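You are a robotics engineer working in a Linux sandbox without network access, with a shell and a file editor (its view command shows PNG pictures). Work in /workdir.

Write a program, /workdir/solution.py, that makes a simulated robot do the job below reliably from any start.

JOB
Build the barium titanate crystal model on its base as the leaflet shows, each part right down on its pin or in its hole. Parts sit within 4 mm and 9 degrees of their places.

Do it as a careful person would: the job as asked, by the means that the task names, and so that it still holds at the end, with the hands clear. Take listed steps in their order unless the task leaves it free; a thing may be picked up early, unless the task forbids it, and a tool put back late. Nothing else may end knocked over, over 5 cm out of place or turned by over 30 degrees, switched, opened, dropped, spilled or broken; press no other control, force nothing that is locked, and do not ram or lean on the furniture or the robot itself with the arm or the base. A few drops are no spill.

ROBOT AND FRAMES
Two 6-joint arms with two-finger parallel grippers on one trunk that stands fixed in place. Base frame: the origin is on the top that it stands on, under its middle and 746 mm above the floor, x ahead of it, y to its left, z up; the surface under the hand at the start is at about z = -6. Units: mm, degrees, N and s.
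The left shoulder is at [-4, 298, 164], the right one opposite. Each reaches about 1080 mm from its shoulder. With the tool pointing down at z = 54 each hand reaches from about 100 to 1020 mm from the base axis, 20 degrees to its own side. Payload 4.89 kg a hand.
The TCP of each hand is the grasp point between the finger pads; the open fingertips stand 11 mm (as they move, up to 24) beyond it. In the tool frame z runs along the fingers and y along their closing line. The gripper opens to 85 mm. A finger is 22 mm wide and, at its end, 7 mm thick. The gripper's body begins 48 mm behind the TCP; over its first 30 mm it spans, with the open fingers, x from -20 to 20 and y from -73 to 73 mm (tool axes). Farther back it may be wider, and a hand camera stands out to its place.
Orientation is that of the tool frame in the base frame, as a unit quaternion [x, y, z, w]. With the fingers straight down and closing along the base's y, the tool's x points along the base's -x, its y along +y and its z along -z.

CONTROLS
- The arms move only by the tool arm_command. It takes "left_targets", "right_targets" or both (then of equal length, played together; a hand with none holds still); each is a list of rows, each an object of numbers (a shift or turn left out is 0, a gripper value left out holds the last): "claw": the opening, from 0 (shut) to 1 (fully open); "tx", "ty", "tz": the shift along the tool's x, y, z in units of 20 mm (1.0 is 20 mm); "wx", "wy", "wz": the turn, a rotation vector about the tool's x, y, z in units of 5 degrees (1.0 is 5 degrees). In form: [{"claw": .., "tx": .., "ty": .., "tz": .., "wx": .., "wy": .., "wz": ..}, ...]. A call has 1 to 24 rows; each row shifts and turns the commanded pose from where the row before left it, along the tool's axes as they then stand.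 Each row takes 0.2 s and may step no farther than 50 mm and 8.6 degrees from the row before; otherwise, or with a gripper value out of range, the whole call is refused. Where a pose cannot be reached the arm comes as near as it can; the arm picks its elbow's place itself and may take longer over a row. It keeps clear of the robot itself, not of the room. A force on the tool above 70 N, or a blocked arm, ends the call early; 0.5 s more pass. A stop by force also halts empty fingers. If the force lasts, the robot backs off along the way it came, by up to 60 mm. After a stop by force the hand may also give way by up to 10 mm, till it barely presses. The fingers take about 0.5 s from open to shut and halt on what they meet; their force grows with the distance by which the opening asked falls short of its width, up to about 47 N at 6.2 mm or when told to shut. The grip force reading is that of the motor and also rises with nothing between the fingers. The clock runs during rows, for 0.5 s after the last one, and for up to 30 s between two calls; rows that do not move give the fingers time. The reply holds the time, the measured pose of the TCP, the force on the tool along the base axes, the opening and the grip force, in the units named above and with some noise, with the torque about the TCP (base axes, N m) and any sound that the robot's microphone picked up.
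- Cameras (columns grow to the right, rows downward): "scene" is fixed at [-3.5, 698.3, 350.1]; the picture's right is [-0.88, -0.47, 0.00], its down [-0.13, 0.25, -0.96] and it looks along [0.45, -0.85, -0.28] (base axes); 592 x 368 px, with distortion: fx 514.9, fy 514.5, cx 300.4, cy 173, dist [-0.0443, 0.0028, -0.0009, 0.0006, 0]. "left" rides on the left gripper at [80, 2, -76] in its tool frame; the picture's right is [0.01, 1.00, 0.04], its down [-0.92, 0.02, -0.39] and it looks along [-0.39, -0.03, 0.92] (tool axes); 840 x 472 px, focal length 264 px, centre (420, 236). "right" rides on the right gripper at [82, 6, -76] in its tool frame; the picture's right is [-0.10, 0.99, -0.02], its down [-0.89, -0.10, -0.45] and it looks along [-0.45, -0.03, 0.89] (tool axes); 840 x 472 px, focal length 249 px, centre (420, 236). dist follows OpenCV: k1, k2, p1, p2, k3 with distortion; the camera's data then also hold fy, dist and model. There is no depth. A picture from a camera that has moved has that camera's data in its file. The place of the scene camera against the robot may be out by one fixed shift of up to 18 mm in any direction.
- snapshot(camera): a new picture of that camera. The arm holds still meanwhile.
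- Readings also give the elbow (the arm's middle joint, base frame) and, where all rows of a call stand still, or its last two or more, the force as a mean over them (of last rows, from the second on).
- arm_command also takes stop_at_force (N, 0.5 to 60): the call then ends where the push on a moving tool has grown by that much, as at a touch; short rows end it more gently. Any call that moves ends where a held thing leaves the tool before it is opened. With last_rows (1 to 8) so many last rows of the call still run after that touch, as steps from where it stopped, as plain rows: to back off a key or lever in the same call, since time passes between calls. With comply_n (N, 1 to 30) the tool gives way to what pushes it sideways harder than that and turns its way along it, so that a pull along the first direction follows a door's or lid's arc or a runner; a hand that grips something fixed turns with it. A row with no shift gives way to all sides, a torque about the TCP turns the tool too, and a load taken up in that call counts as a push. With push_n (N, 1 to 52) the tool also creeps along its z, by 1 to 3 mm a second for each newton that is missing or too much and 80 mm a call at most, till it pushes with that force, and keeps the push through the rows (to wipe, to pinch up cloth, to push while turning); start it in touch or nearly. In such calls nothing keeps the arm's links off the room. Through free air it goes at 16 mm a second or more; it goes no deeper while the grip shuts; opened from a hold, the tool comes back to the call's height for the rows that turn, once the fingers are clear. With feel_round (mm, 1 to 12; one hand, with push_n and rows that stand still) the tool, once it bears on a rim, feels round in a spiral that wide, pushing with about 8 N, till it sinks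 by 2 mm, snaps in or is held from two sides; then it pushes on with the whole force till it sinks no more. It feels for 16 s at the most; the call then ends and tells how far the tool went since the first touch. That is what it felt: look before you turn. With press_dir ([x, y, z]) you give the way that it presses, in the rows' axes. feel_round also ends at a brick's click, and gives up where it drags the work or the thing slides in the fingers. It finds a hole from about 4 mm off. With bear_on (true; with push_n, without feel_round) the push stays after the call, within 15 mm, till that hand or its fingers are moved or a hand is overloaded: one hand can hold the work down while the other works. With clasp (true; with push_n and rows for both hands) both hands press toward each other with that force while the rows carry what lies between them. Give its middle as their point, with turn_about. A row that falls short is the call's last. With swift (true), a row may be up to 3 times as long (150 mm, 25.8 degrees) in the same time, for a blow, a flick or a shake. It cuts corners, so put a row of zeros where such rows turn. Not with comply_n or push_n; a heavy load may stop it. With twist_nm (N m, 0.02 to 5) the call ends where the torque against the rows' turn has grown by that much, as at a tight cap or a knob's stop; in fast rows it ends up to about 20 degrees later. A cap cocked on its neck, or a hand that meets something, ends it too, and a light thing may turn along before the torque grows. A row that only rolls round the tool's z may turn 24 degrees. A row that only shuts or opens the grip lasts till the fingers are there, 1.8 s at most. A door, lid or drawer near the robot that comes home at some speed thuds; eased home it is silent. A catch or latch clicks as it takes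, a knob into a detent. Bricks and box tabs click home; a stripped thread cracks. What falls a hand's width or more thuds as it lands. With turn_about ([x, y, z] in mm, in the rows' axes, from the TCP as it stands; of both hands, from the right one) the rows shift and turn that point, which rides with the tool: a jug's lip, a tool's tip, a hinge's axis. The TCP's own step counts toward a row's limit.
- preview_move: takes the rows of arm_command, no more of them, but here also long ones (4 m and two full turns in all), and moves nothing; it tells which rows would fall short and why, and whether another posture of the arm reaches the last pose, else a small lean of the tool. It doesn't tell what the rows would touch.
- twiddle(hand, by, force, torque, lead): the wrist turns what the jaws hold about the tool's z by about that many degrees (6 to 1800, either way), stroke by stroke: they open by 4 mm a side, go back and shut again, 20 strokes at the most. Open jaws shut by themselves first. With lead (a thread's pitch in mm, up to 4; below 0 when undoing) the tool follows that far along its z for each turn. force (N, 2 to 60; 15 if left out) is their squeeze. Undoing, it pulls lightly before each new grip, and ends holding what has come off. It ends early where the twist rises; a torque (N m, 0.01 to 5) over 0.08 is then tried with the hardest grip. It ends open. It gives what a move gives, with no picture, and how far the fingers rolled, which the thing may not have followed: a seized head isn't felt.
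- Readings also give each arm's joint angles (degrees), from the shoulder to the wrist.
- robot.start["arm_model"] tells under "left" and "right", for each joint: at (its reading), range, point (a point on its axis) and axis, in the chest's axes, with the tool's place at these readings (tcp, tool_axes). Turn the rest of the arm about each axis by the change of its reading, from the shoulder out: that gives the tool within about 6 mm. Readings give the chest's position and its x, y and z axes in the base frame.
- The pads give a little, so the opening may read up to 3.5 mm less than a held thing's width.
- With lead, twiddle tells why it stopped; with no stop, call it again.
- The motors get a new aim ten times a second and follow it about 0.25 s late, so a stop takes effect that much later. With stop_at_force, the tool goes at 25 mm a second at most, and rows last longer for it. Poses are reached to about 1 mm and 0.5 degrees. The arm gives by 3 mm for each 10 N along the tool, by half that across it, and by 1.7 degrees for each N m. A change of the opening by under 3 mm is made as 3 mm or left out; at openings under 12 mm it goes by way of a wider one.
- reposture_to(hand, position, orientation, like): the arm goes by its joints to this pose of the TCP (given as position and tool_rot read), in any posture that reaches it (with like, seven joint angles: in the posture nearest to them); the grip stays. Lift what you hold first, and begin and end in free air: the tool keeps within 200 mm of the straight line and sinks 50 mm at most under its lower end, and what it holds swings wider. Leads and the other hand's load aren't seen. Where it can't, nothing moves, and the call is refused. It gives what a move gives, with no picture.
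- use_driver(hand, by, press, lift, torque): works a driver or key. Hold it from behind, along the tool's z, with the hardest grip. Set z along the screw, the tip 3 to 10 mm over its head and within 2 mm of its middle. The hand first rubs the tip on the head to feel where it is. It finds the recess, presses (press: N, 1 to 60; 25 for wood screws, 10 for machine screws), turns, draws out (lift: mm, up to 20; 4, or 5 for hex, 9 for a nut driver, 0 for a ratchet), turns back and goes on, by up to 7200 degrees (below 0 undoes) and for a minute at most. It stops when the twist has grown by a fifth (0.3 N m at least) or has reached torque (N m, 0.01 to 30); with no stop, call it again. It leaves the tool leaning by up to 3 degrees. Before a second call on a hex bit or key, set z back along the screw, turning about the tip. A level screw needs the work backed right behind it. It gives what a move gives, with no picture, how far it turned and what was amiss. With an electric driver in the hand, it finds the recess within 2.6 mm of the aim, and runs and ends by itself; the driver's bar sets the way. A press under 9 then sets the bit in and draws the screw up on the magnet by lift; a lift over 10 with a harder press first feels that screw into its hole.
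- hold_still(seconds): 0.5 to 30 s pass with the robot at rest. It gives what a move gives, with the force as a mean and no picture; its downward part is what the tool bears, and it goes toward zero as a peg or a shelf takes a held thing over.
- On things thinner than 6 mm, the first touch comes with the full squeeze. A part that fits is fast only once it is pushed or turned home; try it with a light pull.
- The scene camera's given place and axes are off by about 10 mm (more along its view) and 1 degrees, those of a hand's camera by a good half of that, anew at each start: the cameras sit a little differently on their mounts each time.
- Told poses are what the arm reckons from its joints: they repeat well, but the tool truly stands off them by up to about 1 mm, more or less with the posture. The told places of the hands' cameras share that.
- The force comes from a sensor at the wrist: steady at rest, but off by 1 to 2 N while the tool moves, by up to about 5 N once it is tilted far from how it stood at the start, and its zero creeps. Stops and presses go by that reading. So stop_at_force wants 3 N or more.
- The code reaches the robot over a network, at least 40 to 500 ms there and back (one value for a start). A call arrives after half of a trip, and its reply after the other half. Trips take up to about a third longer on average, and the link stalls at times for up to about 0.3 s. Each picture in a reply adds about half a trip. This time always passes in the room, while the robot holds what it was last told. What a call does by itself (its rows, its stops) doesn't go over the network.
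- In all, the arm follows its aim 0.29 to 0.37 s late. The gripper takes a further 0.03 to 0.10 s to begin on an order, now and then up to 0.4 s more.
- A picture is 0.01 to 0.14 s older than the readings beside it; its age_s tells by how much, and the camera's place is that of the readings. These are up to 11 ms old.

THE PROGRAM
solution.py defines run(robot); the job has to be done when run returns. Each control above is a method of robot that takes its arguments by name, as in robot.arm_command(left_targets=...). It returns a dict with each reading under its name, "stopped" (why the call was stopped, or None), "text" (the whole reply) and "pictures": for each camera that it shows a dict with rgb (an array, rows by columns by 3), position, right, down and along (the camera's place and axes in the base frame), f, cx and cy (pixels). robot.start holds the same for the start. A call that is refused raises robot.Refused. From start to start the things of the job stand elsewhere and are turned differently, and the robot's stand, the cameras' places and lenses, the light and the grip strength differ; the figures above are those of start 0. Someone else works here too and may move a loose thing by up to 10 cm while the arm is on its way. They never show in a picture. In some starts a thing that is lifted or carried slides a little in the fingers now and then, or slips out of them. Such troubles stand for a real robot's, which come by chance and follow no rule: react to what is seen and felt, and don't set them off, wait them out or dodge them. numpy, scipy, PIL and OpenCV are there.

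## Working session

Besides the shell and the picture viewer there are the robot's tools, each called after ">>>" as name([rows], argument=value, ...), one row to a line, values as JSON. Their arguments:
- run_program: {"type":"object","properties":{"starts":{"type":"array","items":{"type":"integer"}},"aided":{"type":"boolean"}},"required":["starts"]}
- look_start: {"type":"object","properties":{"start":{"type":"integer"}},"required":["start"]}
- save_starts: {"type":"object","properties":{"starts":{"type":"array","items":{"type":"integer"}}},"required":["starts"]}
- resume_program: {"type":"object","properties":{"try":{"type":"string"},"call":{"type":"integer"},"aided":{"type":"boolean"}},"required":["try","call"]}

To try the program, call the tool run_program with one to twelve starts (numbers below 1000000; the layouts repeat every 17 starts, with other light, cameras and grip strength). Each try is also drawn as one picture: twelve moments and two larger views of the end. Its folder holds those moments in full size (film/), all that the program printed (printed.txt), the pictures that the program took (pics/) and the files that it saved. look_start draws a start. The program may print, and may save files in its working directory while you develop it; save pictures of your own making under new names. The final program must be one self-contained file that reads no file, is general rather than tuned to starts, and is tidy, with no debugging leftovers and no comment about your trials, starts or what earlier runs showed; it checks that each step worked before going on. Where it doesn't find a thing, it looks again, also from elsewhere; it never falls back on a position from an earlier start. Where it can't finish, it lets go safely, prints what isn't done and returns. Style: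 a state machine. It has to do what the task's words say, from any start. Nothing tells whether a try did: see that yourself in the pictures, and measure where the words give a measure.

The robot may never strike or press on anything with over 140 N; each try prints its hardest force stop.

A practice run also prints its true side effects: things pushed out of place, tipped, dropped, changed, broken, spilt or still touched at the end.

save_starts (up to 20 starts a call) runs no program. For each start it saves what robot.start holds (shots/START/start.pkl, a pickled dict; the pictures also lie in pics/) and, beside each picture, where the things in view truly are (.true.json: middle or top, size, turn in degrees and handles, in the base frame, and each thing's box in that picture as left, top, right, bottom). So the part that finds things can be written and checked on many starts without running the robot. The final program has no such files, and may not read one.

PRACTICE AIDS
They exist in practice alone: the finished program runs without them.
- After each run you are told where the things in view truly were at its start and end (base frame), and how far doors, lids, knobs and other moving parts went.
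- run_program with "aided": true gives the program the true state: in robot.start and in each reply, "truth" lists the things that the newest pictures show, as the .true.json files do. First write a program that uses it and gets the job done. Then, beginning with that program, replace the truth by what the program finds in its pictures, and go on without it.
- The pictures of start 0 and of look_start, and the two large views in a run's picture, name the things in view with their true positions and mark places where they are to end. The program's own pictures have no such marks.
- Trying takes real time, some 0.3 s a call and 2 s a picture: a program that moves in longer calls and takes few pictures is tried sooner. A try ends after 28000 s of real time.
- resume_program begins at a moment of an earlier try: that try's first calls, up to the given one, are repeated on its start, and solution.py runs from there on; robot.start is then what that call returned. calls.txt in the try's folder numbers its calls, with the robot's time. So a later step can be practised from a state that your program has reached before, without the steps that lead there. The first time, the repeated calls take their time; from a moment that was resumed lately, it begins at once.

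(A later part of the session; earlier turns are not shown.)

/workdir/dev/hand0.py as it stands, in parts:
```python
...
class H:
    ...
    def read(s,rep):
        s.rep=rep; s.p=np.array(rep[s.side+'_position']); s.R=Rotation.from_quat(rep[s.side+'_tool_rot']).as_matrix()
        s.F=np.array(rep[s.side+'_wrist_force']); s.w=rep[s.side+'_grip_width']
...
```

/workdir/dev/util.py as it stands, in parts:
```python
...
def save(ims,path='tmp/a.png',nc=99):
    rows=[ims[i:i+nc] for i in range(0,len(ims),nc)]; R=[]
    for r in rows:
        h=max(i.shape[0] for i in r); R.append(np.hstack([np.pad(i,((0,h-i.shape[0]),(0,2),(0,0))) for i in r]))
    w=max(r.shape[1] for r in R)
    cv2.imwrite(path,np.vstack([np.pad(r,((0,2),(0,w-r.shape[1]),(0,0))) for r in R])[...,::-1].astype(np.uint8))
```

```bash
cd /workdir; cat dev/src/10_geom.py dev/src/20_view.py dev/src/30_solids.py
```

```text
from collections import namedtuple
from copy import copy
from dataclasses import dataclass
from functools import lru_cache

import cv2
import numpy as np
from scipy.ndimage import gaussian_filter1d
from scipy.optimize import least_squares
from scipy.spatial.transform import Rotation

UP = np.array([0.0, 0.0, 1.0])


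# ---------------------------------------------------------------- geometry

def norm(v):
    return np.linalg.norm(v, axis=-1)


def unit(v):
    v = np.asarray(v, float)
    return v / np.maximum(norm(v)[..., None], 1e-9)


def turn(rotvec):
    """Rotation matrix of a rotation vector in degrees."""
    return Rotation.from_rotvec(rotvec, degrees=True).as_matrix()


def rotvec_of(matrix):
    return Rotation.from_matrix(matrix).as_rotvec(degrees=True)


def heading(degrees):
    a = np.radians(degrees)
    return np.stack([np.cos(a), np.sin(a), np.zeros_like(a)], -1)


def bearing(v):
    return np.degrees(np.arctan2(v[1], v[0]))


def wrap(degrees, period=360.0):
    return (degrees + period / 2) % period - period / 2


def angle_between(a, b):
    return np.degrees(np.arctan2(norm(np.cross(a, b)), np.dot(a, b)))


def swing(a, b):
    """The least rotation that takes direction a to direction b."""
    return turn(unit(np.cross(a, b)) * angle_between(a, b))


def across(axis):
    """Two unit vectors square to an axis and to each other."""
    first = unit(np.cross(axis, [0.28, 0.94, 0.19]))
    return first, np.cross(axis, first)


def tool_axes(yaw, pitch=0.0):
    """Tool pointing down; at yaw 0 its camera is on the robot's side, and pitch raises the camera."""
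    return turn([0, 0, yaw]) @ np.diag([-1.0, 1.0, -1.0]) @ turn([0, pitch, 0])


def tool_yaw(axes):
    return wrap(bearing(axes[:, 1]) - 90.0)


def peak(scores, margin=1):
    """Sub-sample place and height of the greatest value in each row."""
    i = scores[:, margin:-margin].argmax(1) + margin
    rows = np.arange(len(i))
    before, top, after = scores[rows, i - 1], scores[rows, i], scores[rows, i + 1]
    return i + np.clip((before - after) / np.minimum(2 * (before - 2 * top + after), -1e-9), -1, 1), top


# ---------------------------------------------------------------- pictures

def brightness(rgb):
    return rgb @ np.array([0.299, 0.587, 0.114], np.float32)


def greenness(rgb):
    return (rgb[..., 1] - np.maximum(rgb[..., 0], rgb[..., 2])) / (rgb[..., 1] + 12)


def redness(rgb):
    return (rgb[..., 0] - np.maximum(rgb[..., 1], rgb[..., 2])) / (rgb[..., 0] + 12)


def blueness(rgb):
    return (rgb[..., 2] - np.maximum(rgb[..., 0], 0.75 * rgb[..., 1])) / (rgb[..., 2] + 12)


def warmth(rgb):
    return (rgb[..., 0] - rgb[..., 2]) / (rgb[..., 0] + 12)


class Mount:
    """How a hand camera really sits against its told place, and the gains that undo its colour cast."""

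    def __init__(self):
        self.set(np.zeros(6))
        self.gains = np.ones(3, np.float32)

    def set(self, error):
        self.error = np.array(error, float)
        self.shift, self.rotation = self.error[:3], turn(self.error[3:])


class View:
    """One picture of a hand camera with its corrected place, and the grippers as they then stood."""

    def __init__(self, picture, mount, grippers=()):
        self.raw = np.asarray(picture["rgb"], np.float32)
        self.told_axes = np.array([picture["right"], picture["down"], picture["along"]], float)
        self.told_eye = np.array(picture["position"], float)
        self.focal = picture["f"]
        self.middle = np.array([picture["cx"], picture["cy"]]) - 0.5
        self.size = np.array(self.raw.shape[1::-1])
        self.mount = mount
        self.grippers = list(grippers)
        self.offset = np.zeros(3)
        self.balance()

    def balance(self):
        self.rgb = self.raw * self.mount.gains
        smooth = cv2.GaussianBlur(np.log(self.rgb + 25), (0, 0), 0.8)
        self.slopes = [cv2.Sobel(smooth, cv2.CV_32F, *order, scale=0.125) for order in ((1, 0), (0, 1))]

    @property
    def eye(self):
        return self.told_eye + self.mount.shift @ self.told_axes + self.offset

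    @property
    def axes(self):
        return self.mount.rotation @ self.told_axes

    def project(self, points):
        local = (points - self.eye) @ self.axes.T
        return local[..., :2] / np.maximum(local[..., 2:], 1e-3) * self.focal + self.middle

    def inside(self, pixels, margin=4):
        return ((pixels > margin) & (pixels < self.size - 1 - margin)).all(-1)

    def sample(self, pixels, image=None):
        image = self.rgb if image is None else image
        flat = np.clip(pixels, -9, 9999).astype(np.float32).reshape(-1, 2)
        grid = np.pad(flat, ((0, 1024 - len(flat) % 1024), (0, 0))).reshape(-1, 1024, 2)
        values = cv2.remap(image, grid, None, cv2.INTER_LINEAR, borderMode=cv2.BORDER_REPLICATE)
        return values.reshape(-1, 3)[:len(flat)].reshape(pixels.shape[:-1] + (3,))

    def colours(self, points):
        return self.sample(self.project(points))

    def sees(self, points, solids):
        """Which points lie in the picture with none of the solids or grippers before them."""
        seen = self.inside(self.project(points))
        ranges, rays = norm(self.eye - points), unit(self.eye - points)
        steps = np.r_[0.7:10:0.7, 10:330:2.5]
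        for solid in [*solids, *self.grippers]:
            centre, radius = solid.bounds()
            near = np.flatnonzero(seen & (norm(np.cross(centre - points, rays)) < radius))
            along = ((centre - points[near]) * rays[near]).sum(1)
            ray, step = np.nonzero((abs(steps - along[:, None]) < radius) & (steps < ranges[near, None] - 50))
            blocked = solid.distance(points[near[ray]] + steps[step, None] * rays[near[ray]]) < -0.25
            seen[near[ray[blocked]]] = False
        return seen

    def normals(self, points, tangents, outward):
        """Pixels of points on an outline, and the outline's outward normals in the picture."""
        pixels = self.project(points)
        normals = unit(self.project(points + 0.1 * tangents) - pixels)[..., ::-1] * [1, -1]
        side = ((self.project(points + 0.1 * outward) - pixels) * normals).sum(-1)
        return pixels, normals * np.where(side < 0, -1, 1)[..., None]

    def edginess(self, pixels, normals):
        """From -1 to 1: how much the picture changes across an outline rather than along it."""
        du, dv = (self.sample(pixels, slope) for slope in self.slopes)
        nu, nv = normals[..., :1].astype(np.float32), normals[..., 1:].astype(np.float32)
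        return np.tanh((norm(du * nu + dv * nv) - 2 * norm(dv * nu - du * nv)) / 0.06) * self.inside(pixels, 1)

    def edges(self, pixels, normals, reach, shade=None):
        """The edge within reach along each normal, where shade falls or, with no shade, any colour changes.

        Gives the offsets in pixels and weights from 0 to 1."""
        offsets = np.arange(-reach - 3, reach + 3.01, 0.25)
        aside = np.arange(-1, 2)[:, None] * (normals[:, ::-1] * [1, -1])[:, None, None]
        rgb = self.sample(pixels[:, None, None] + offsets[:, None, None] * normals[:, None, None] + aside).mean(2)
        if shade is None:
            fall = norm(gaussian_filter1d(rgb, 3, axis=1, order=1)) / 6
        else:
            fall = -gaussian_filter1d(shade(rgb), 3, axis=1, order=1) / (2.5 if shade is brightness else 0.008)
        place, steepness = peak(fall, 12)
        offset = offsets[0] + 0.25 * place
        return offset, np.clip(1.25 * steepness - 0.25, 0, 1) * (abs(offset) < reach - 0.2)


# ---------------------------------------------------------------- the kit

# The kit's measures in mm at scale 1; its scale is measured on the base.
HALF_CELL, HALF_PLATE, HALF_BASE, BASE_HEIGHT = 60.0, 92.0, 100.0, 21.0
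TRAY_HEIGHT, BORE = 10.0, 3.5


@dataclass(frozen=True)
class Kind:
    """A kind of part. Heights run along its axis from its lowest point."""
    name: str
    length: float
    grip_height: float
    grip_width: float
    shafts: tuple = ()      # (from, to, radius)
    ball: tuple = None      # (height, radius)
    shade: object = None    # the measure of the ball's colour
    drilled: bool = False
    reversible: bool = True


GREEN = Kind("green ball", 34.0, 17.0, 36.0, ball=(17.0, 18.0), shade=greenness, drilled=True)
RED = Kind("drilled red ball", 27.2, 13.6, 30.0, ball=(13.6, 15.0), shade=redness, drilled=True)
STALK = Kind("stalked red ball", 90.0, 75.0, 30.0, ((0, 12, 3), (12, 13.5, 6.5), (13.5, 61, 5)),
             (75.0, 15.0), redness, reversible=False)
CENTRE = Kind("blue centre ball", 116.8, 104.0, 13.0,
              ((0, 12, 3), (12, 13.5, 6.5), (13.5, 103.3, 5), (103.3, 104.8, 6.5), (104.8, 116.8, 3)),
              (58.4, 12.0), blueness)
ROD = Kind("corner rod", 113.0, 96.2, 13.0,
           ((0, 15, 3), (15, 16.5, 6.5), (16.5, 95.5, 5), (95.5, 97, 6.5), (97, 113, 3)))
FRAME = Kind("square frame", 4.0, 2.0, 5.5)

Outline = namedtuple("Outline", "points tangents outward shade")


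def box_distance(offsets, half):
    beyond = abs(offsets) - half
    return norm(np.maximum(beyond, 0)) + np.minimum(beyond.max(-1), 0)


def cylinder_distance(radial, height, low, high, radius):
    return box_distance(np.stack([radial, height - (low + high) / 2], -1), [radius, (high - low) / 2])


def circle(centre, axis, radius, count, shade=None, inward=False):
    first, second = across(axis)
    angles = np.linspace(0, 2 * np.pi, count, endpoint=False)[:, None]
    outward = np.cos(angles) * first + np.sin(angles) * second
    return Outline(centre + radius * outward, np.cross(axis, outward), -outward if inward else outward, shade)


def straight(start, tangent, lengths, outward, shade=None):
    points = start + np.asarray(lengths)[:, None] * tangent
    return Outline(points, np.broadcast_to(tangent, points.shape), np.broadcast_to(outward, points.shape), shade)


def joined(outlines):
    return Outline(*(np.concatenate([line[i] for line in outlines]) for i in range(3)), outlines[0].shade)


class Solid:
    """A rigid thing with a pose. Subclasses give its signed distance in its own axes and its outlines."""
    middle, radius = np.zeros(3), 1e4

    def __init__(self, origin, axes, scale=1.0):
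        self.origin, self.axes, self.scale = np.array(origin, float), np.array(axes, float), scale

    @property
    def axis(self):
        return self.axes[:, 2]

    def at(self, local):
        return self.origin + self.scale * np.asarray(local, float) @ self.axes.T

    def local(self, points):
        return (points - self.origin) @ self.axes / self.scale

    def bounds(self):
        return self.at(self.middle), self.radius * self.scale

    def distance(self, points):
        return self.own_distance(self.local(points)) * self.scale

    def moved(self, shift, rotation=np.eye(3), pivot=None):
        """A copy, turned about the pivot and then shifted."""
        pivot = self.origin if pivot is None else pivot
        other = copy(self)
        other.origin, other.axes = pivot + rotation @ (self.origin - pivot) + shift, rotation @ self.axes
        return other

    def sides(self):
        """Outward direction and tangent of each of the four sides."""
        x, y = self.axes[:, 0], self.axes[:, 1]
        return (x, y), (y, -x), (-x, -y), (-y, x)


class Box(Solid):
    def __init__(self, origin, axes, half):
        super().__init__(origin, axes)
        self.half = np.array(half, float)
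        self.radius = norm(self.half)

    def own_distance(self, local):
        return box_distance(local, self.half)


class Base(Solid):
    """The model's base; its origin is the middle of the white plate."""
    radius = 145.0

    def own_distance(self, local):
        folded, height = abs(local[..., :2]), local[..., 2]
        pins = np.minimum(norm(folded), norm(folded - HALF_CELL))
        sockets = np.minimum(norm(folded - [HALF_CELL, 0]), norm(folded - [0, HALF_CELL]))
        board = box_distance(local + UP * BASE_HEIGHT / 2, [HALF_BASE, HALF_BASE, BASE_HEIGHT / 2])
        return np.minimum.reduce([board, cylinder_distance(pins, height, 0, 15, 3),
                                  cylinder_distance(sockets, height, 0, 14, 8)])

    def outlines(self, eye):
        lines = []
        for out, along in self.sides():
            for offset, lengths, dark_side in ((HALF_CELL - 2, np.r_[-50:-13:6, 14:51:6], out),
                                               (HALF_CELL + 2, np.r_[-50:-13:6, 14:51:6], -out),
                                               (HALF_PLATE, np.r_[-84:85:8], out)):
                lines.append(straight(self.origin + self.scale * offset * out, along, self.scale * lengths,
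                                      dark_side, brightness))
        return [joined(lines)]


class Part(Solid):
    """A ball or rod of the kit, round about its z axis."""

    def __init__(self, kind, origin, axes, scale):
        super().__init__(origin, axes, scale)
        self.kind = kind
        self.middle, self.radius = UP * kind.length / 2, kind.length / 2 + 3

    def level(self, height):
        return self.at(UP * height)

    @property
    def centre(self):
        return self.at(self.middle)

    @property
    def tilt(self):
        return angle_between(self.axis, UP)

    def reversed(self):
        return self.moved(0, turn(180 * self.axes[:, 0]), self.centre)

    def own_distance(self, local):
        radial, height = norm(local[..., :2]), local[..., 2]
        distances = [cylinder_distance(radial, height, *shaft) for shaft in self.kind.shafts]
        if self.kind.ball:
            ball = np.hypot(radial, height - self.kind.ball[0]) - self.kind.ball[1]
            distances.append(np.maximum(ball, 6 - radial) if self.kind.drilled else ball)
        return np.minimum.reduce(distances)

    def cloud(self):
        """Spheres that fill the part: centres and radii."""
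        beads = [(h, radius) for low, high, radius in self.kind.shafts for h in np.arange(low + 1, high, 5)]
        heights, radii = np.array(beads + ([self.kind.ball] if self.kind.ball else [])).T
        return self.at(heights[:, None] * UP), radii * self.scale

    def outlines(self, eye):
        kind, scale, lines = self.kind, self.scale, []
        if kind.ball:
            centre, radius = self.level(kind.ball[0]), kind.ball[1] * scale
            sine, toward = radius / norm(eye - centre), unit(eye - centre)
            rim = circle(centre + radius * sine * toward, toward, radius * np.sqrt(1 - sine ** 2), 48, kind.shade)
            whole = abs((rim.points - centre) @ self.axis) < 0.9 * radius
            lines.append(Outline(*(values[whole] for values in rim[:3]), rim.shade))
            facing = toward @ self.axis
            if kind.drilled and abs(facing) > 0.6:
                mouth = centre + np.sign(facing) * (kind.length / 2 - 1.2) * scale * self.axis
                lines.append(circle(mouth, self.axis, BORE * scale, 16, brightness, inward=True))
        side, metal = unit(np.cross(self.axis, eye - self.origin)), []
        for low, high, radius in kind.shafts:
            if high - low < 3:
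                for height, sign in ((low, -1), (high, 1)):
                    rim = circle(self.level(height), self.axis, radius * scale, 20)
                    rays = eye - rim.points
                    outer = (rays * rim.outward).sum(1) * sign * (rays @ self.axis) < 0
                    metal.append(Outline(*(values[outer] for values in rim[:3]), None))
            else:
                lengths = scale * np.arange(low + 1.5, high - 1, 2.5 if radius > 4 else 1.5)
                metal += [straight(self.origin + radius * scale * out, self.axis, lengths, out) for out in (side, -side)]
        return lines + ([joined(metal)] if metal else [])


class Frame(Part):
    """The square frame; its origin is the middle of its underside."""
    HALF_BAR, RING, HOLE = 2.75, 8.0, 4.0

    def __init__(self, origin, axes, scale):
        super().__init__(FRAME, origin, axes, scale)
        self.radius = 96.0

    def own_distance(self, local):
        folded = abs(local[..., :2])
        from_ring = norm(folded - HALF_CELL)
        flat = np.minimum(abs(box_distance(folded, HALF_CELL)) - self.HALF_BAR, from_ring - self.RING)
        beyond = np.stack([np.maximum(flat, self.HOLE - from_ring),
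                           abs(local[..., 2] - FRAME.length / 2) - FRAME.length / 2], -1)
        return norm(np.maximum(beyond, 0)) + np.minimum(beyond.max(-1), 0)

    def rings(self):
        return np.array([self.origin + HALF_CELL * self.scale * (out + along) for out, along in self.sides()])

    def cloud(self):
        lengths = np.arange(-HALF_CELL, HALF_CELL, 6)
        points = [self.centre + self.scale * (HALF_CELL * out + lengths[:, None] * along) for out, along in self.sides()]
        return np.concatenate(points), np.tile(np.where(lengths == -HALF_CELL, self.RING, 3.5), 4)

    def outlines(self, eye):
        lines, scale = [], self.scale
        for (out, along), ring in zip(self.sides(), self.rings()):
            for sign in (1, -1):
                start = self.origin + scale * (HALF_CELL + sign * self.HALF_BAR) * out
                lines.append(straight(start, along, scale * np.r_[-49:50:4.9], sign * out))
            lines.append(circle(ring, self.axis, self.RING * scale, 20))
        flat = joined(lines)
        from_above = (eye - self.origin) @ self.axis > 0
        upper = (((eye - flat.points) * flat.outward).sum(1) < 0) == from_above
        points = flat.points + upper[:, None] * FRAME.length * scale * self.axis
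        free = self.distance(flat.points + flat.outward + self.axis) > 0.5
        return [Outline(points[free], flat.tangents[free], flat.outward[free], None)]


class Tray(Solid):
    """A wooden tray; its origin is the middle of its top. Posts are (x, y, radius, height) on it."""

    def __init__(self, origin, axes, scale, half, posts=()):
        super().__init__(origin, axes, scale)
        self.half, self.posts = np.array(half, float), posts
        self.radius = norm(self.half) + 5

    def own_distance(self, local):
        distances = [box_distance(local + UP * TRAY_HEIGHT / 2, [*self.half, TRAY_HEIGHT / 2])]
        distances += [cylinder_distance(norm(local[..., :2] - [x, y]), local[..., 2], 0, height, radius)
                      for x, y, radius, height in self.posts]
        return np.minimum.reduce(distances)

    def outlines(self, eye):
        lines = []
        for i, (out, along) in enumerate(self.sides()):
            start = self.origin + self.scale * self.half[i % 2] * out
            if (eye - start) @ out > 0:
                start = start - UP * TRAY_HEIGHT * self.scale
            lines.append(straight(start, along, self.scale * self.half[1 - i % 2] * np.r_[-0.9:0.91:0.1], out, warmth))
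        return [joined(lines)]
```

```bash
cd /workdir; cat dev/src/35_gripper.py dev/src/40_fit.py dev/util.py dev/mont.py dev/hand0.py dev/t4.py; cat solution.py
```

```text
# ---------------------------------------------------------------- the robot's shape

MAX_WIDTH = 85.0
CAMERA_PLACE = np.array([80.0, 0.0, -76.0])


def fingertip(width):
    """How far the fingertips stand beyond the TCP; they swing on links as they close."""
    return np.sqrt(57.5 ** 2 - (width / 2 - 5.7) ** 2) - 33.0


@lru_cache(maxsize=None)
def gripper_shape(width):
    """Boxes (low and high corners) of the gripper's +y half, and spheres that cover its whole surface."""
    gap, tip = width / 2, fingertip(width)
    pieces = (((-11, gap, tip - 38), (11, gap + 7.5, tip), 3.7, 0),
              ((-8, gap + 7, tip - 40), (8, gap + 14, tip - 5), 4.5, 0),
              ((-19.5, gap + 1, tip - 56), (19.5, gap + 15, tip - 38), 7, 1),
              ((-14, gap + 10, tip - 62), (14, gap + 33, tip - 42), 8, 2),
              ((-20, 7, -60), (20, gap / 2 + 52, min(tip - 54, -44)), 12, 4),
              ((-20, 0, -100), (20, 73, -48), 14, 5),
              ((-38, 0, -200), (38, 40, -75), 16, 4),
              ((38, 0, -118), (108, 26, -60), 14, 6))
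    points, radii = [], []
    for low, high, spacing, radius in pieces:
        ticks = [np.linspace(a, b, int(np.ceil((b - a) / spacing)) + 1) for a, b in zip(low, high)]
        grid = np.stack(np.meshgrid(*ticks), -1).reshape(-1, 3)
        grid = grid[((grid == high) | ((grid == low) & (grid != 0))).any(1)]
        points += [grid, grid * [1, -1, 1]]
        radii.append(np.full(2 * len(grid), float(radius)))
    boxes = np.array([piece[:2] for piece in pieces], float)
    boxes[boxes[:, 0, 1] == 0, 0, 1] = -10
    return boxes, np.concatenate(points), np.concatenate(radii)


class Gripper(Solid):
    """A gripper with its camera; its origin is the TCP."""
    middle, radius = np.array([20.0, 0.0, -80.0]), 145.0

    def __init__(self, origin, axes, width):
        super().__init__(origin, axes)
        self.boxes, self.points, self.radii = gripper_shape(round(2 * float(width)) / 2)

    def own_distance(self, local):
        folded = np.stack([local[..., 0], abs(local[..., 1]), local[..., 2]], -1)
        return np.minimum.reduce([box_distance(folded - (low + high) / 2, (high - low) / 2) for low, high in self.boxes])

    def cloud(self):
        return self.at(self.points), self.radii


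class Link:
    """A link of an arm, as a capsule."""

    def __init__(self, start, end, radius):
        self.start, self.end, self.radius = start, end, radius

    def bounds(self):
        return (self.start + self.end) / 2, norm(self.end - self.start) / 2 + self.radius

    def distance(self, points):
        span = self.end - self.start
        share = np.clip((points - self.start) @ span / (span @ span), 0, 1)
        return norm(points - self.start - share[..., None] * span) - self.radius

    def cloud(self):
        points = np.linspace(self.start, self.end, int(norm(self.end - self.start) / 20) + 2)
        return points, np.full(len(points), self.radius + 6.0)


def clearance(bodies, solids, enough=40.0):
    """The least gap between some bodies and some solids, counted up to enough."""
    clouds = [body.cloud() for body in bodies]
    points, radii = (np.concatenate(values) for values in zip(*clouds))
    least = enough
    for solid in solids:
        centre, radius = solid.bounds()
        near = norm(points - centre) < radius + radii + max(least, 0)
        if near.any():
            least = min(least, (solid.distance(points[near]) - radii[near]).min())
    return least


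# ---------------------------------------------------------------- fitting things to pictures

Fit = namedtuple("Fit", "thing support count")


def measure_outlines(thing, view, solids, reach, sharp):
    """The visible outline points of a thing with their normals, the offsets of the edges found, and weights."""
    found = []
    for line in thing.outlines(view.eye):
        seen = view.sees(line.points, [thing, *solids])
        if seen.any():
            pixels, normals = view.normals(*(values[seen] for values in line[:3]))
            shade = None if sharp and line.shade is not brightness else line.shade
            found.append((line.points[seen], normals, *view.edges(pixels, normals, reach, shade)))
    return [np.concatenate(values) for values in zip(*found)]


def fit(thing, views, solids, doubt, pivot=None, axes=np.eye(3), reaches=(6, 3, 2)):
    """Move a thing until its outlines lie on the edges in the views.

    doubt: how far it may be off, in mm along the given axes and in degrees about them at the pivot.
    The support is the share of its visible outline that was found."""
    pivot = thing.origin if pivot is None else pivot
    stiffness, motion, fitted = 1 / np.maximum(doubt, 1e-3) ** 2, np.zeros(6), thing
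    for reach in reaches:
        rows = []
        for view in views:
            found = measure_outlines(fitted, view, solids, reach, sharp=reach < 3)
            if found:
                points, normals, offsets, weights = found
                pixels = view.project(points)
                by_shift = np.stack([((view.project(points + 0.01 * axis) - pixels) * normals).sum(1) / 0.01
                                     for axis in axes.T], 1)
                by_turn = np.radians(np.cross((points - pivot) @ axes - motion[:3], by_shift))
                rows.append(np.c_[by_shift, by_turn, offsets, weights])
        if not rows:
            return Fit(thing, 0.0, 0)
        rows = np.concatenate(rows)
        slopes, offsets, weights, step = rows[:, :6], rows[:, 6], rows[:, 7], np.zeros(6)
        for width in reach * np.array([1, 0.6, 0.4, 0.25, 0.2, 0.2]):
            trust = weights / (1 + ((offsets - slopes @ step) / width) ** 2)
            step = np.linalg.solve((slopes.T * trust) @ slopes + np.diag(stiffness),
                                   (slopes.T * trust) @ offsets - stiffness * motion)
        motion = motion + step
        fitted = thing.moved(axes @ motion[:3], turn(axes @ motion[3:]), pivot)
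    return Fit(fitted, np.mean((abs(offsets - slopes @ step) < 0.9) & (weights > 0.05)), len(offsets))


def match_flat(views, centre, extent, step, yaws, shade, templates):
    """The best place for one of some flat templates near a centre: score, place, yaw and the template's index."""
    ticks = np.arange(-extent, extent + step / 2, step)
    best = (-np.inf,)
    for yaw in yaws:
        grid = centre + ticks[:, None, None] * heading(yaw) + ticks[None, :, None] * heading(yaw + 90)
        total, count = 0, 0
        for view in views:
            pixels = view.project(grid)
            seen = view.inside(pixels, 0)
            total, count = total + shade(view.sample(pixels)) * seen, count + seen
        image = (total / np.maximum(count, 1)).astype(np.float32)
        for index, template in enumerate(templates):
            scores = cv2.matchTemplate(image, template.astype(np.float32), cv2.TM_CCOEFF_NORMED)
            i, j = np.unravel_index(scores.argmax(), scores.shape)
            if scores[i, j] > best[0]:
                best = (scores[i, j], grid[i + template.shape[0] // 2, j + template.shape[1] // 2], yaw, index)
    return best


def flat_grid(half, step):
    """Distances from the middle along both axes for the cells of a template."""
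    ticks = [abs(np.arange(-int(h / step), int(h / step) + 1)) * step for h in half]
    return np.stack(np.meshgrid(*ticks, indexing="ij"), -1)


def find_base(views, centre, extent, scales):
    """The base, roughly, by its white plate, dark square and sockets."""
    step, templates = 2.5, []
    for scale in scales:
        cells = flat_grid((HALF_BASE, HALF_BASE), step / scale)
        out, along = cells.max(-1), cells.min(-1)
        white = (out < HALF_PLATE) & (abs(out - HALF_CELL) > 2) & (np.hypot(out - HALF_CELL, along) > 9)
        templates.append(cv2.GaussianBlur(white.astype(np.float32), (0, 0), 0.8))
    score, place, yaw, index = match_flat(views, centre, extent, step, np.arange(-45, 45, 3.0),
                                          lambda rgb: rgb[..., 2], templates)
    return Base(place, turn([0, 0, yaw]), scales[index]), score


def calibrate(base, views):
    """Solve for a camera's mount together with the base's pose and scale. Gives the base as a Fit."""
    mount, found = views[0].mount, []
    for view in views:
        rough = fit(base, [view], [], [20, 20, 20, 1, 1, 5], reaches=(14, 8, 4, 3, 2))
        if rough.support > 0.6:
            points, normals, offsets, weights = measure_outlines(rough.thing, view, [], 2, sharp=True)
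            found.append((view, rough.thing.local(points), normals, weights,
                          view.project(points) + offsets[:, None] * normals))
    if len(found) < 4:
        return Fit(base, 0.0, len(found))

    def posed(x):
        mount.set(x[5:])
        return Base(x[:3], turn([0, 0, x[3]]), x[4] / 100)

    def misfit(x):
        trial = posed(x)
        return np.concatenate([((view.project(trial.at(local)) - pixels) * normals).sum(1) * weights
                               for view, local, normals, weights, pixels in found])

    x = np.r_[base.origin, bearing(base.axes[:, 0]), 100 * base.scale, mount.error]
    for width in (5.0, 0.3):
        x = least_squares(misfit, x, loss="soft_l1", f_scale=width).x
    return Fit(posed(x), np.mean(abs(misfit(x)) < 0.7), len(found))


def plate_gains(base, views):
    """Colour gains that make the base's white plate neutral."""
    spots = base.at([[x, y, 0] for x in (-76, -35, 25, 76) for y in (-76, -35, 25, 76)])
    rgb = np.concatenate([view.sample(view.project(spots), view.raw)[view.sees(spots, [])] for view in views])
    rgb = rgb[rgb.max(1) <= max(245, np.percentile(rgb.max(1), 20))]
    return np.median(rgb.mean(1, keepdims=True) / np.maximum(rgb, 1), 0).astype(np.float32)


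import pickle,sys,json,glob,os
for f in sorted(glob.glob('/workdir/dev/src/*.py')): exec(compile(open(f).read(),f,'exec'))
np.set_printoptions(precision=2,suppress=True,linewidth=170)
def loadpic(path,mount):
    p=json.load(open(path.replace('.png','.json'))); p['rgb']=cv2.imread(path)[...,::-1].copy(); return View(p,mount)
def mounts0():
    o=pickle.load(open('/workdir/tmp/cal0.pkl','rb')); M={}
    for s in o: M[s]=Mount(); M[s].set(o[s][1][:len(M[s].error)])
    return M
def side_rect(v,p,z0,z1,w=22,sc=8,k=1.0):
    d=np.array(p,float)-v.eye; d[2]=0; t=np.cross(unit(d),UP)
    us=np.arange(-w,w,1/sc); zs=np.arange(z1,z0,-1/sc)
    P=np.array(p)+k*(us[None,:,None]*t+zs[:,None,None]*UP)
    im=cv2.remap(v.rgb,v.project(P).astype(np.float32),None,cv2.INTER_CUBIC).clip(0,255).astype(np.uint8)
    for z in range(int(np.ceil(z0)),int(z1)+1):
        y=int(round((z1-z)*sc)); cv2.line(im,(0,y),(14 if z%5==0 else 5,y),(255,255,0),1)
        if z%5==0: cv2.putText(im,str(z),(16,y+4),0,.4,(255,255,0),1); im[min(y,len(im)-1),::8]=(255,255,0)
    for u in range(-w,w+1):
        x=int(round((u+w)*sc)); cv2.line(im,(x,0),(x,14 if u%5==0 else 5),(255,255,0),1)
        if u%5==0: im[::8,min(x,im.shape[1]-1)]=(255,255,0) if u else (255,0,255)
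    return im
def top_rect(v,c,w,sc=4,grid=10):
    us=np.arange(-w,w,1/sc); P=np.array(c,float)-us[:,None,None]*np.array([1,0,0])-us[None,:,None]*np.array([0,1,0])
    im=cv2.remap(v.rgb,v.project(P).astype(np.float32),None,cv2.INTER_CUBIC).clip(0,255).astype(np.uint8)
    for u in range(-(w//grid)*grid,w,grid):
        x=int(round((u+w)*sc)); im[::6,x]=(255,255,0); im[x,::6]=(255,255,0)
        if u%(2*grid)==0: cv2.putText(im,str(int(c[1]-u)),(x-12,10),0,.35,(255,0,255),1); cv2.putText(im,str(int(c[0]-u)),(0,x+3),0,.35,(255,0,255),1)
    return im
def save(ims,path='tmp/a.png',nc=99):
    rows=[ims[i:i+nc] for i in range(0,len(ims),nc)]; R=[]
    for r in rows:
        h=max(i.shape[0] for i in r); R.append(np.hstack([np.pad(i,((0,h-i.shape[0]),(0,2),(0,0))) for i in r]))
    w=max(r.shape[1] for r in R)
    cv2.imwrite(path,np.vstack([np.pad(r,((0,2),(0,w-r.shape[1]),(0,0))) for r in R])[...,::-1].astype(np.uint8))
import sys, cv2, numpy as np
# usage: mont.py out ncols scale rot files...
out,nc,sc,rot=sys.argv[1],int(sys.argv[2]),float(sys.argv[3]),int(sys.argv[4])
ims=[]
for f in sys.argv[5:]:
    crop=None
    if ':' in f: f,c=f.split(':'); crop=[int(x) for x in c.split(',')]
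    im=cv2.imread(f)
    if crop: im=im[crop[1]:crop[3],crop[0]:crop[2]]
    if rot: im=im[::-1,::-1]
    im=cv2.resize(im,None,fx=sc,fy=sc,interpolation=cv2.INTER_CUBIC if sc>1 else cv2.INTER_AREA)
    cv2.putText(im,f.split('/')[-1],(5,18),0,0.6,(0,255,255),1)
    ims.append(im)
h=max(i.shape[0] for i in ims); w=max(i.shape[1] for i in ims)
ims=[np.pad(i,((0,h-i.shape[0]),(0,w-i.shape[1]),(0,0))) for i in ims]
while len(ims)%nc: ims.append(np.zeros_like(ims[0]))
cv2.imwrite(out,np.vstack([np.hstack(ims[i:i+nc]) for i in range(0,len(ims),nc)]))
import pickle
np.set_printoptions(precision=2,suppress=True,linewidth=170)
OUT=open('out.txt','w')
def say(*a): print(*a,file=OUT,flush=True)
LOG=[]
class H:
    def __init__(s,robot,side):
        s.robot=robot; s.side=side; s.read(robot.start); s.ap,s.aR=s.p.copy(),s.R.copy()
    def read(s,rep):
        s.rep=rep; s.p=np.array(rep[s.side+'_position']); s.R=Rotation.from_quat(rep[s.side+'_tool_rot']).as_matrix()
        s.F=np.array(rep[s.side+'_wrist_force']); s.w=rep[s.side+'_grip_width']
    def cmd(s,rows,**k):
        rep=s.robot.arm_command(**{s.side+'_targets':rows},**k); s.read(rep)
        extra={a:b for a,b in rep.items() if not a.startswith(('left_','right_','chest','text','pictures','truth','left joints','right joints')) and b is not None}
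        say(s.side,'aim',s.ap,'err',s.p-s.ap,rotvec_of(s.R@s.aR.T),'F',s.F,'w',s.w,rep[s.side+'_grip_force'],extra)
        return rep
    def go(s,p,R=None,w=None,step=40,still=0,**k):
        R=s.aR if R is None else R; p=np.array(p,float); rv=rotvec_of(s.aR.T@R)
        n=int(max(1,np.ceil(norm(p-s.ap)/step),np.ceil(norm(rv)/8))); rows=[]
        for i in range(n):
            t=(s.aR@turn(rv*i/n)).T@(p-s.ap)/n/20
            d=dict(zip(('tx','ty','tz','wx','wy','wz'),map(float,np.r_[t,rv/n/5])))
            if w is not None: d['claw']=w/85
            rows.append(d)
        rows+=[{}]*still
        s.ap,s.aR=p,R
        for i in range(0,len(rows),24):
            rep=s.cmd(rows[i:i+24],**k)
            if rep['stopped']: s.ap=s.p.copy(); break
        return rep
    def grip(s,w): return s.cmd([{'claw':w/85},{}])
    def snap(s,tag,o=None):
        p=s.robot.snapshot(camera=s.side)['pictures'][s.side]
        LOG.append(dict(side=s.side,tag=tag,p=s.p,R=s.R,w=s.w,pic=p,op=None if o is None else (o.p,o.R,o.w)))
        say('snap',len(LOG)-1,tag)
exec(open('dev/util.py').read())
import time
out={}
for s in (1,3,4,5,6,8,9,10,11,13,15,16):
    L=pickle.load(open(f'runs/006_start{s}/log.pkl','rb'))
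    tb=[t for t in L[0]['truth'] if 'base' in t['name']][0]
    print(s,tb['centre'][:2],tb['foot_top_z'][0],tb['yaw']+90,tb['size'][0])
    out[s]={}
    for side in ('left','right'):
        t0=time.time(); m=Mount()
        V=lambda tag:[View(l['pic'],m,[Gripper(*h) for h in l['hands'].values()]) for l in L if l['side']==side and l['tag']==tag]
        b,sc=find_base(V('home'),np.array([340,-60,14.]),330,(.9,.94,.98,1.02,1.06))
        f=calibrate(b,V('base')+V('home')); b=f.thing; m.gains=plate_gains(b,V('base'))
        print('   %.2f'%sc,b.origin,'tab %.1f yaw %.2f size %.1f sup %.2f n %d'%(b.origin[2]-21*b.scale,bearing(b.axes[:,0]),200*b.scale,f.support,f.count),m.error,m.gains,'%.1fs'%(time.time()-t0))
        out[s][side]=(m.error,m.gains,b.origin,b.axes,b.scale)
pickle.dump(out,open('tmp/cal6.pkl','wb'))
import cv2
import numpy as np
from scipy.ndimage import gaussian_filter1d
from scipy.optimize import least_squares
from scipy.spatial.transform import Rotation

UP = np.array([0.0, 0.0, 1.0])


# ---------------------------------------------------------------- geometry

def norm(v):
    return np.linalg.norm(v, axis=-1)


def unit(v):
    v = np.asarray(v, float)
    return v / np.maximum(norm(v)[..., None], 1e-9)


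def turn(rotvec):
    """Rotation matrix of a rotation vector in degrees."""
    return Rotation.from_rotvec(rotvec, degrees=True).as_matrix()


def rotvec_of(matrix):
    return Rotation.from_matrix(matrix).as_rotvec(degrees=True)


def heading(degrees):
    a = np.radians(degrees)
    return np.stack([np.cos(a), np.sin(a), np.zeros_like(a)], -1)


def bearing(v):
    return np.degrees(np.arctan2(v[1], v[0]))


def wrap(degrees, period=360.0):
    return (degrees + period / 2) % period - period / 2


def angle_between(a, b):
    return np.degrees(np.arctan2(norm(np.cross(a, b)), np.dot(a, b)))


def swing(a, b):
    """The least rotation that takes direction a to direction b."""
    return turn(unit(np.cross(a, b)) * angle_between(a, b))


def across(axis):
    """Two unit vectors square to an axis and to each other."""
    first = unit(np.cross(axis, [0.28, 0.94, 0.19]))
    return first, np.cross(axis, first)


def tool_axes(yaw, pitch=0.0):
    """Tool pointing down; at yaw 0 its camera is on the robot's side, and pitch raises the camera."""
    return turn([0, 0, yaw]) @ np.diag([-1.0, 1.0, -1.0]) @ turn([0, pitch, 0])


def tool_yaw(axes):
    return wrap(bearing(axes[:, 1]) - 90.0)


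def peak(scores, margin=1):
    """Sub-sample place and height of the greatest value in each row."""
    i = scores[:, margin:-margin].argmax(1) + margin
    rows = np.arange(len(i))
    before, top, after = scores[rows, i - 1], scores[rows, i], scores[rows, i + 1]
    return i + np.clip((before - after) / np.minimum(2 * (before - 2 * top + after), -1e-9), -1, 1), top


import pickle
np.set_printoptions(precision=2,suppress=True,linewidth=170)
OUT=open('out.txt','w')
def say(*a): print(*a,file=OUT,flush=True)
LOG=[]
class H:
    def __init__(s,robot,side):
        s.robot=robot; s.side=side; s.read(robot.start); s.ap,s.aR=s.p.copy(),s.R.copy()
    def read(s,rep):
        s.rep=rep; s.p=np.array(rep[s.side+'_position']); s.R=Rotation.from_quat(rep[s.side+'_tool_rot']).as_matrix()
        s.F=np.array(rep[s.side+'_wrist_force']); s.w=rep[s.side+'_grip_width']
    def cmd(s,rows,**k):
        rep=s.robot.arm_command(**{s.side+'_targets':rows},**k); s.read(rep)
        extra={a:b for a,b in rep.items() if not a.startswith(('left_','right_','chest','text','pictures','truth','left joints','right joints')) and b is not None}
        say(s.side,'aim',s.ap,'err',s.p-s.ap,rotvec_of(s.R@s.aR.T),'F',s.F,'w',s.w,rep[s.side+'_grip_force'],extra)
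        return rep
    def go(s,p,R=None,w=None,step=40,still=0,**k):
        R=s.aR if R is None else R; p=np.array(p,float); rv=rotvec_of(s.aR.T@R)
        n=int(max(1,np.ceil(norm(p-s.ap)/step),np.ceil(norm(rv)/8))); rows=[]
        for i in range(n):
            t=(s.aR@turn(rv*i/n)).T@(p-s.ap)/n/20
            d=dict(zip(('tx','ty','tz','wx','wy','wz'),map(float,np.r_[t,rv/n/5])))
            if w is not None: d['claw']=w/85
            rows.append(d)
        rows+=[{}]*still
        s.ap,s.aR=p,R
        for i in range(0,len(rows),24):
            rep=s.cmd(rows[i:i+24],**k)
            if rep['stopped']: s.ap=s.p.copy(); break
        return rep
    def grip(s,w): return s.cmd([{'claw':w/85},{}])
    def snap(s,tag,o=None):
        p=s.robot.snapshot(camera=s.side)['pictures'][s.side]
        LOG.append(dict(side=s.side,tag=tag,p=s.p,R=s.R,w=s.w,pic=p,op=None if o is None else (o.p,o.R,o.w)))
        say('snap',len(LOG)-1,tag)
import time
def run(robot):
    t0=time.time()
    L=H(robot,'left'); R=H(robot,'right')
    b=[t for t in robot.start['truth'] if 'base' in t['name']][0]
    c=np.array(b['centre'])+[0,0,3]
    D=tool_axes(0)
    def both(pl,Rl,pr,Rr):
        rows={}
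        n=int(max(max(np.ceil(norm(np.array(p)-s.ap)/48),np.ceil(norm(rotvec_of(s.aR.T@Rm))/8)) for s,p,Rm in ((L,pl,Rl),(R,pr,Rr))))
        for s,p,Rm in ((L,pl,Rl),(R,pr,Rr)):
            p=np.array(p,float); rv=rotvec_of(s.aR.T@Rm)
            rows[s.side+'_targets']=[dict(zip(('tx','ty','tz','wx','wy','wz'),map(float,np.r_[(s.aR@turn(rv*i/n)).T@(p-s.ap)/n/20,rv/n/5]))) for i in range(n)]
            s.ap,s.aR=p,Rm
        rep=robot.arm_command(**rows); L.read(rep); R.read(rep); say('both',L.p-L.ap,R.p-R.ap,rep['stopped'])
    def snap(A,tag):
        rep=robot.snapshot(camera=A.side)
        LOG.append(dict(side=A.side,tag=tag,p=A.p,R=A.R,w=A.w,pic=rep['pictures'][A.side],truth=rep['truth'],hands={h.side:(h.p,h.R,h.w) for h in (L,R)},j=A.rep[A.side+'_joint angles']))
    both([*L.p[:2],345],D,[*R.p[:2],345],D)
    both([350,200,330],D,[350,-280,330],D)
    snap(L,'home'); snap(R,'home')
    cam=np.array([80,0,-76.])
    for dx,dy,h,pitch in ((-100,0,310,-5),(20,60,320,12),(20,-130,320,12)):
        Rm=tool_axes(0,pitch)
        both(c+[dx-10,265+dy,h]-Rm@cam,Rm,c+[dx-10,-265-dy,h]-Rm@cam,Rm)
        snap(L,'tray'); snap(R,'tray')
    home={L:c+[0,300,260],R:c+[0,-300,260]}
    for A,sg in ((L,1),(R,-1)):
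        for i,(yaw,pitch,roll,out) in enumerate(((-80,-15,0,30),(-30,25,0,40),(20,-25,0,10),(80,10,0,50))):
            Rm=tool_axes(sg*yaw,pitch); p=c+heading(sg*yaw)*out+[0,0,145]
            if i==0: both(*((p,Rm,home[R],D) if A is L else (home[L],D,p,Rm)))
            else: A.go(p,Rm)
            snap(A,'base')
    try: say(robot.preview_move(right_targets=[{'tx':40}]))
    except Exception as e: say(e)
    try: say(robot.preview_move(right_targets=[{'tx':1},{'wz':10}]))
    except Exception as e: say(e)
    pickle.dump(LOG,open('log.pkl','wb'))
    print(time.time()-t0)
```

```bash
cd /workdir; cat > dev/show6.py <<'E'
exec(open('dev/util.py').read())
s=int(sys.argv[1]); L=pickle.load(open(f'runs/006_start{s}/log.pkl','rb'))
ims=[l['pic']['rgb'] for l in L if l['tag'] in('tray',)]
save(ims,'tmp/a.png',2)
for l in L:
    if l['tag']=='tray':
        print(l['side'],len(l['truth']))
T={}
for l in L:
    for t in l['truth']: T[(t['name'],tuple(t['centre']))]=t
for k in sorted(T): print(T[k])
E
python dev/show6.py 4
```

```text
left 16
right 16
left 16
right 16
left 16
right 16
{'name': 'corner rod', 'centre': [223.0, -440.0, 63.0], 'size': [13.0, 13.0, 109.0], 'yaw': -154.0, 'tilt': 0, 'foot_top_z': [9.0, 118.0]}
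{'name': 'corner rod', 'centre': [272.0, -459.0, 63.0], 'size': [13.0, 13.0, 109.0], 'yaw': -70.0, 'tilt': 0, 'foot_top_z': [9.0, 118.0]}
{'name': 'corner rod', 'centre': [299.0, -474.0, 63.0], 'size': [13.0, 13.0, 109.0], 'yaw': 99.0, 'tilt': 0, 'foot_top_z': [9.0, 118.0]}
{'name': 'corner rod', 'centre': [368.0, -465.0, 65.0], 'size': [13.0, 13.0, 109.0], 'yaw': -95.0, 'tilt': 0, 'foot_top_z': [11.0, 120.0]}
{'name': 'crystal model base', 'centre': [367.0, -128.0, 17.0], 'size': [193.0, 193.0, 36.0], 'yaw': -97.0, 'tilt': 0, 'foot_top_z': [-1.0, 35.0]}
{'name': 'green ball', 'centre': [268.0, 67.0, 25.0], 'size': [34.0, 33.0, 33.0], 'yaw': -90.0, 'tilt': 0, 'foot_top_z': [9.0, 41.0]}
{'name': 'green ball', 'centre': [272.0, 249.0, 25.0], 'size': [34.0, 33.0, 33.0], 'yaw': 47.0, 'tilt': 0, 'foot_top_z': [9.0, 41.0]}
{'name': 'green ball', 'centre': [273.0, 135.0, 25.0], 'size': [34.0, 33.0, 33.0], 'yaw': 54.0, 'tilt': 0, 'foot_top_z': [9.0, 41.0]}
{'name': 'green ball', 'centre': [277.0, 203.0, 25.0], 'size': [34.0, 33.0, 33.0], 'yaw': 55.0, 'tilt': 0, 'foot_top_z': [9.0, 41.0]}
{'name': 'green ball', 'centre': [337.0, 245.0, 25.0], 'size': [34.0, 33.0, 33.0], 'yaw': 45.0, 'tilt': 0, 'foot_top_z': [9.0, 41.0]}
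{'name': 'green ball', 'centre': [338.0, 63.0, 25.0], 'size': [34.0, 33.0, 33.0], 'yaw': -86.0, 'tilt': 0, 'foot_top_z': [9.0, 41.0]}
{'name': 'green ball', 'centre': [342.0, 130.0, 25.0], 'size': [34.0, 33.0, 33.0], 'yaw': -84.0, 'tilt': 0, 'foot_top_z': [9.0, 41.0]}
{'name': 'green ball', 'centre': [347.0, 198.0, 25.0], 'size': [34.0, 33.0, 33.0], 'yaw': 86.0, 'tilt': 0, 'foot_top_z': [9.0, 41.0]}
{'name': 'stalked red ball', 'centre': [170.0, -513.0, 52.0], 'size': [29.0, 29.0, 87.0], 'yaw': -173.0, 'tilt': 0, 'foot_top_z': [9.0, 96.0]}
{'name': 'stalked red ball', 'centre': [247.0, -518.0, 54.0], 'size': [29.0, 29.0, 87.0], 'yaw': -95.0, 'tilt': 0, 'foot_top_z': [11.0, 98.0]}
{'name': 'stalked red ball', 'centre': [305.0, -523.0, 54.0], 'size': [29.0, 29.0, 87.0], 'yaw': -95.0, 'tilt': 0, 'foot_top_z': [11.0, 98.0]}
```

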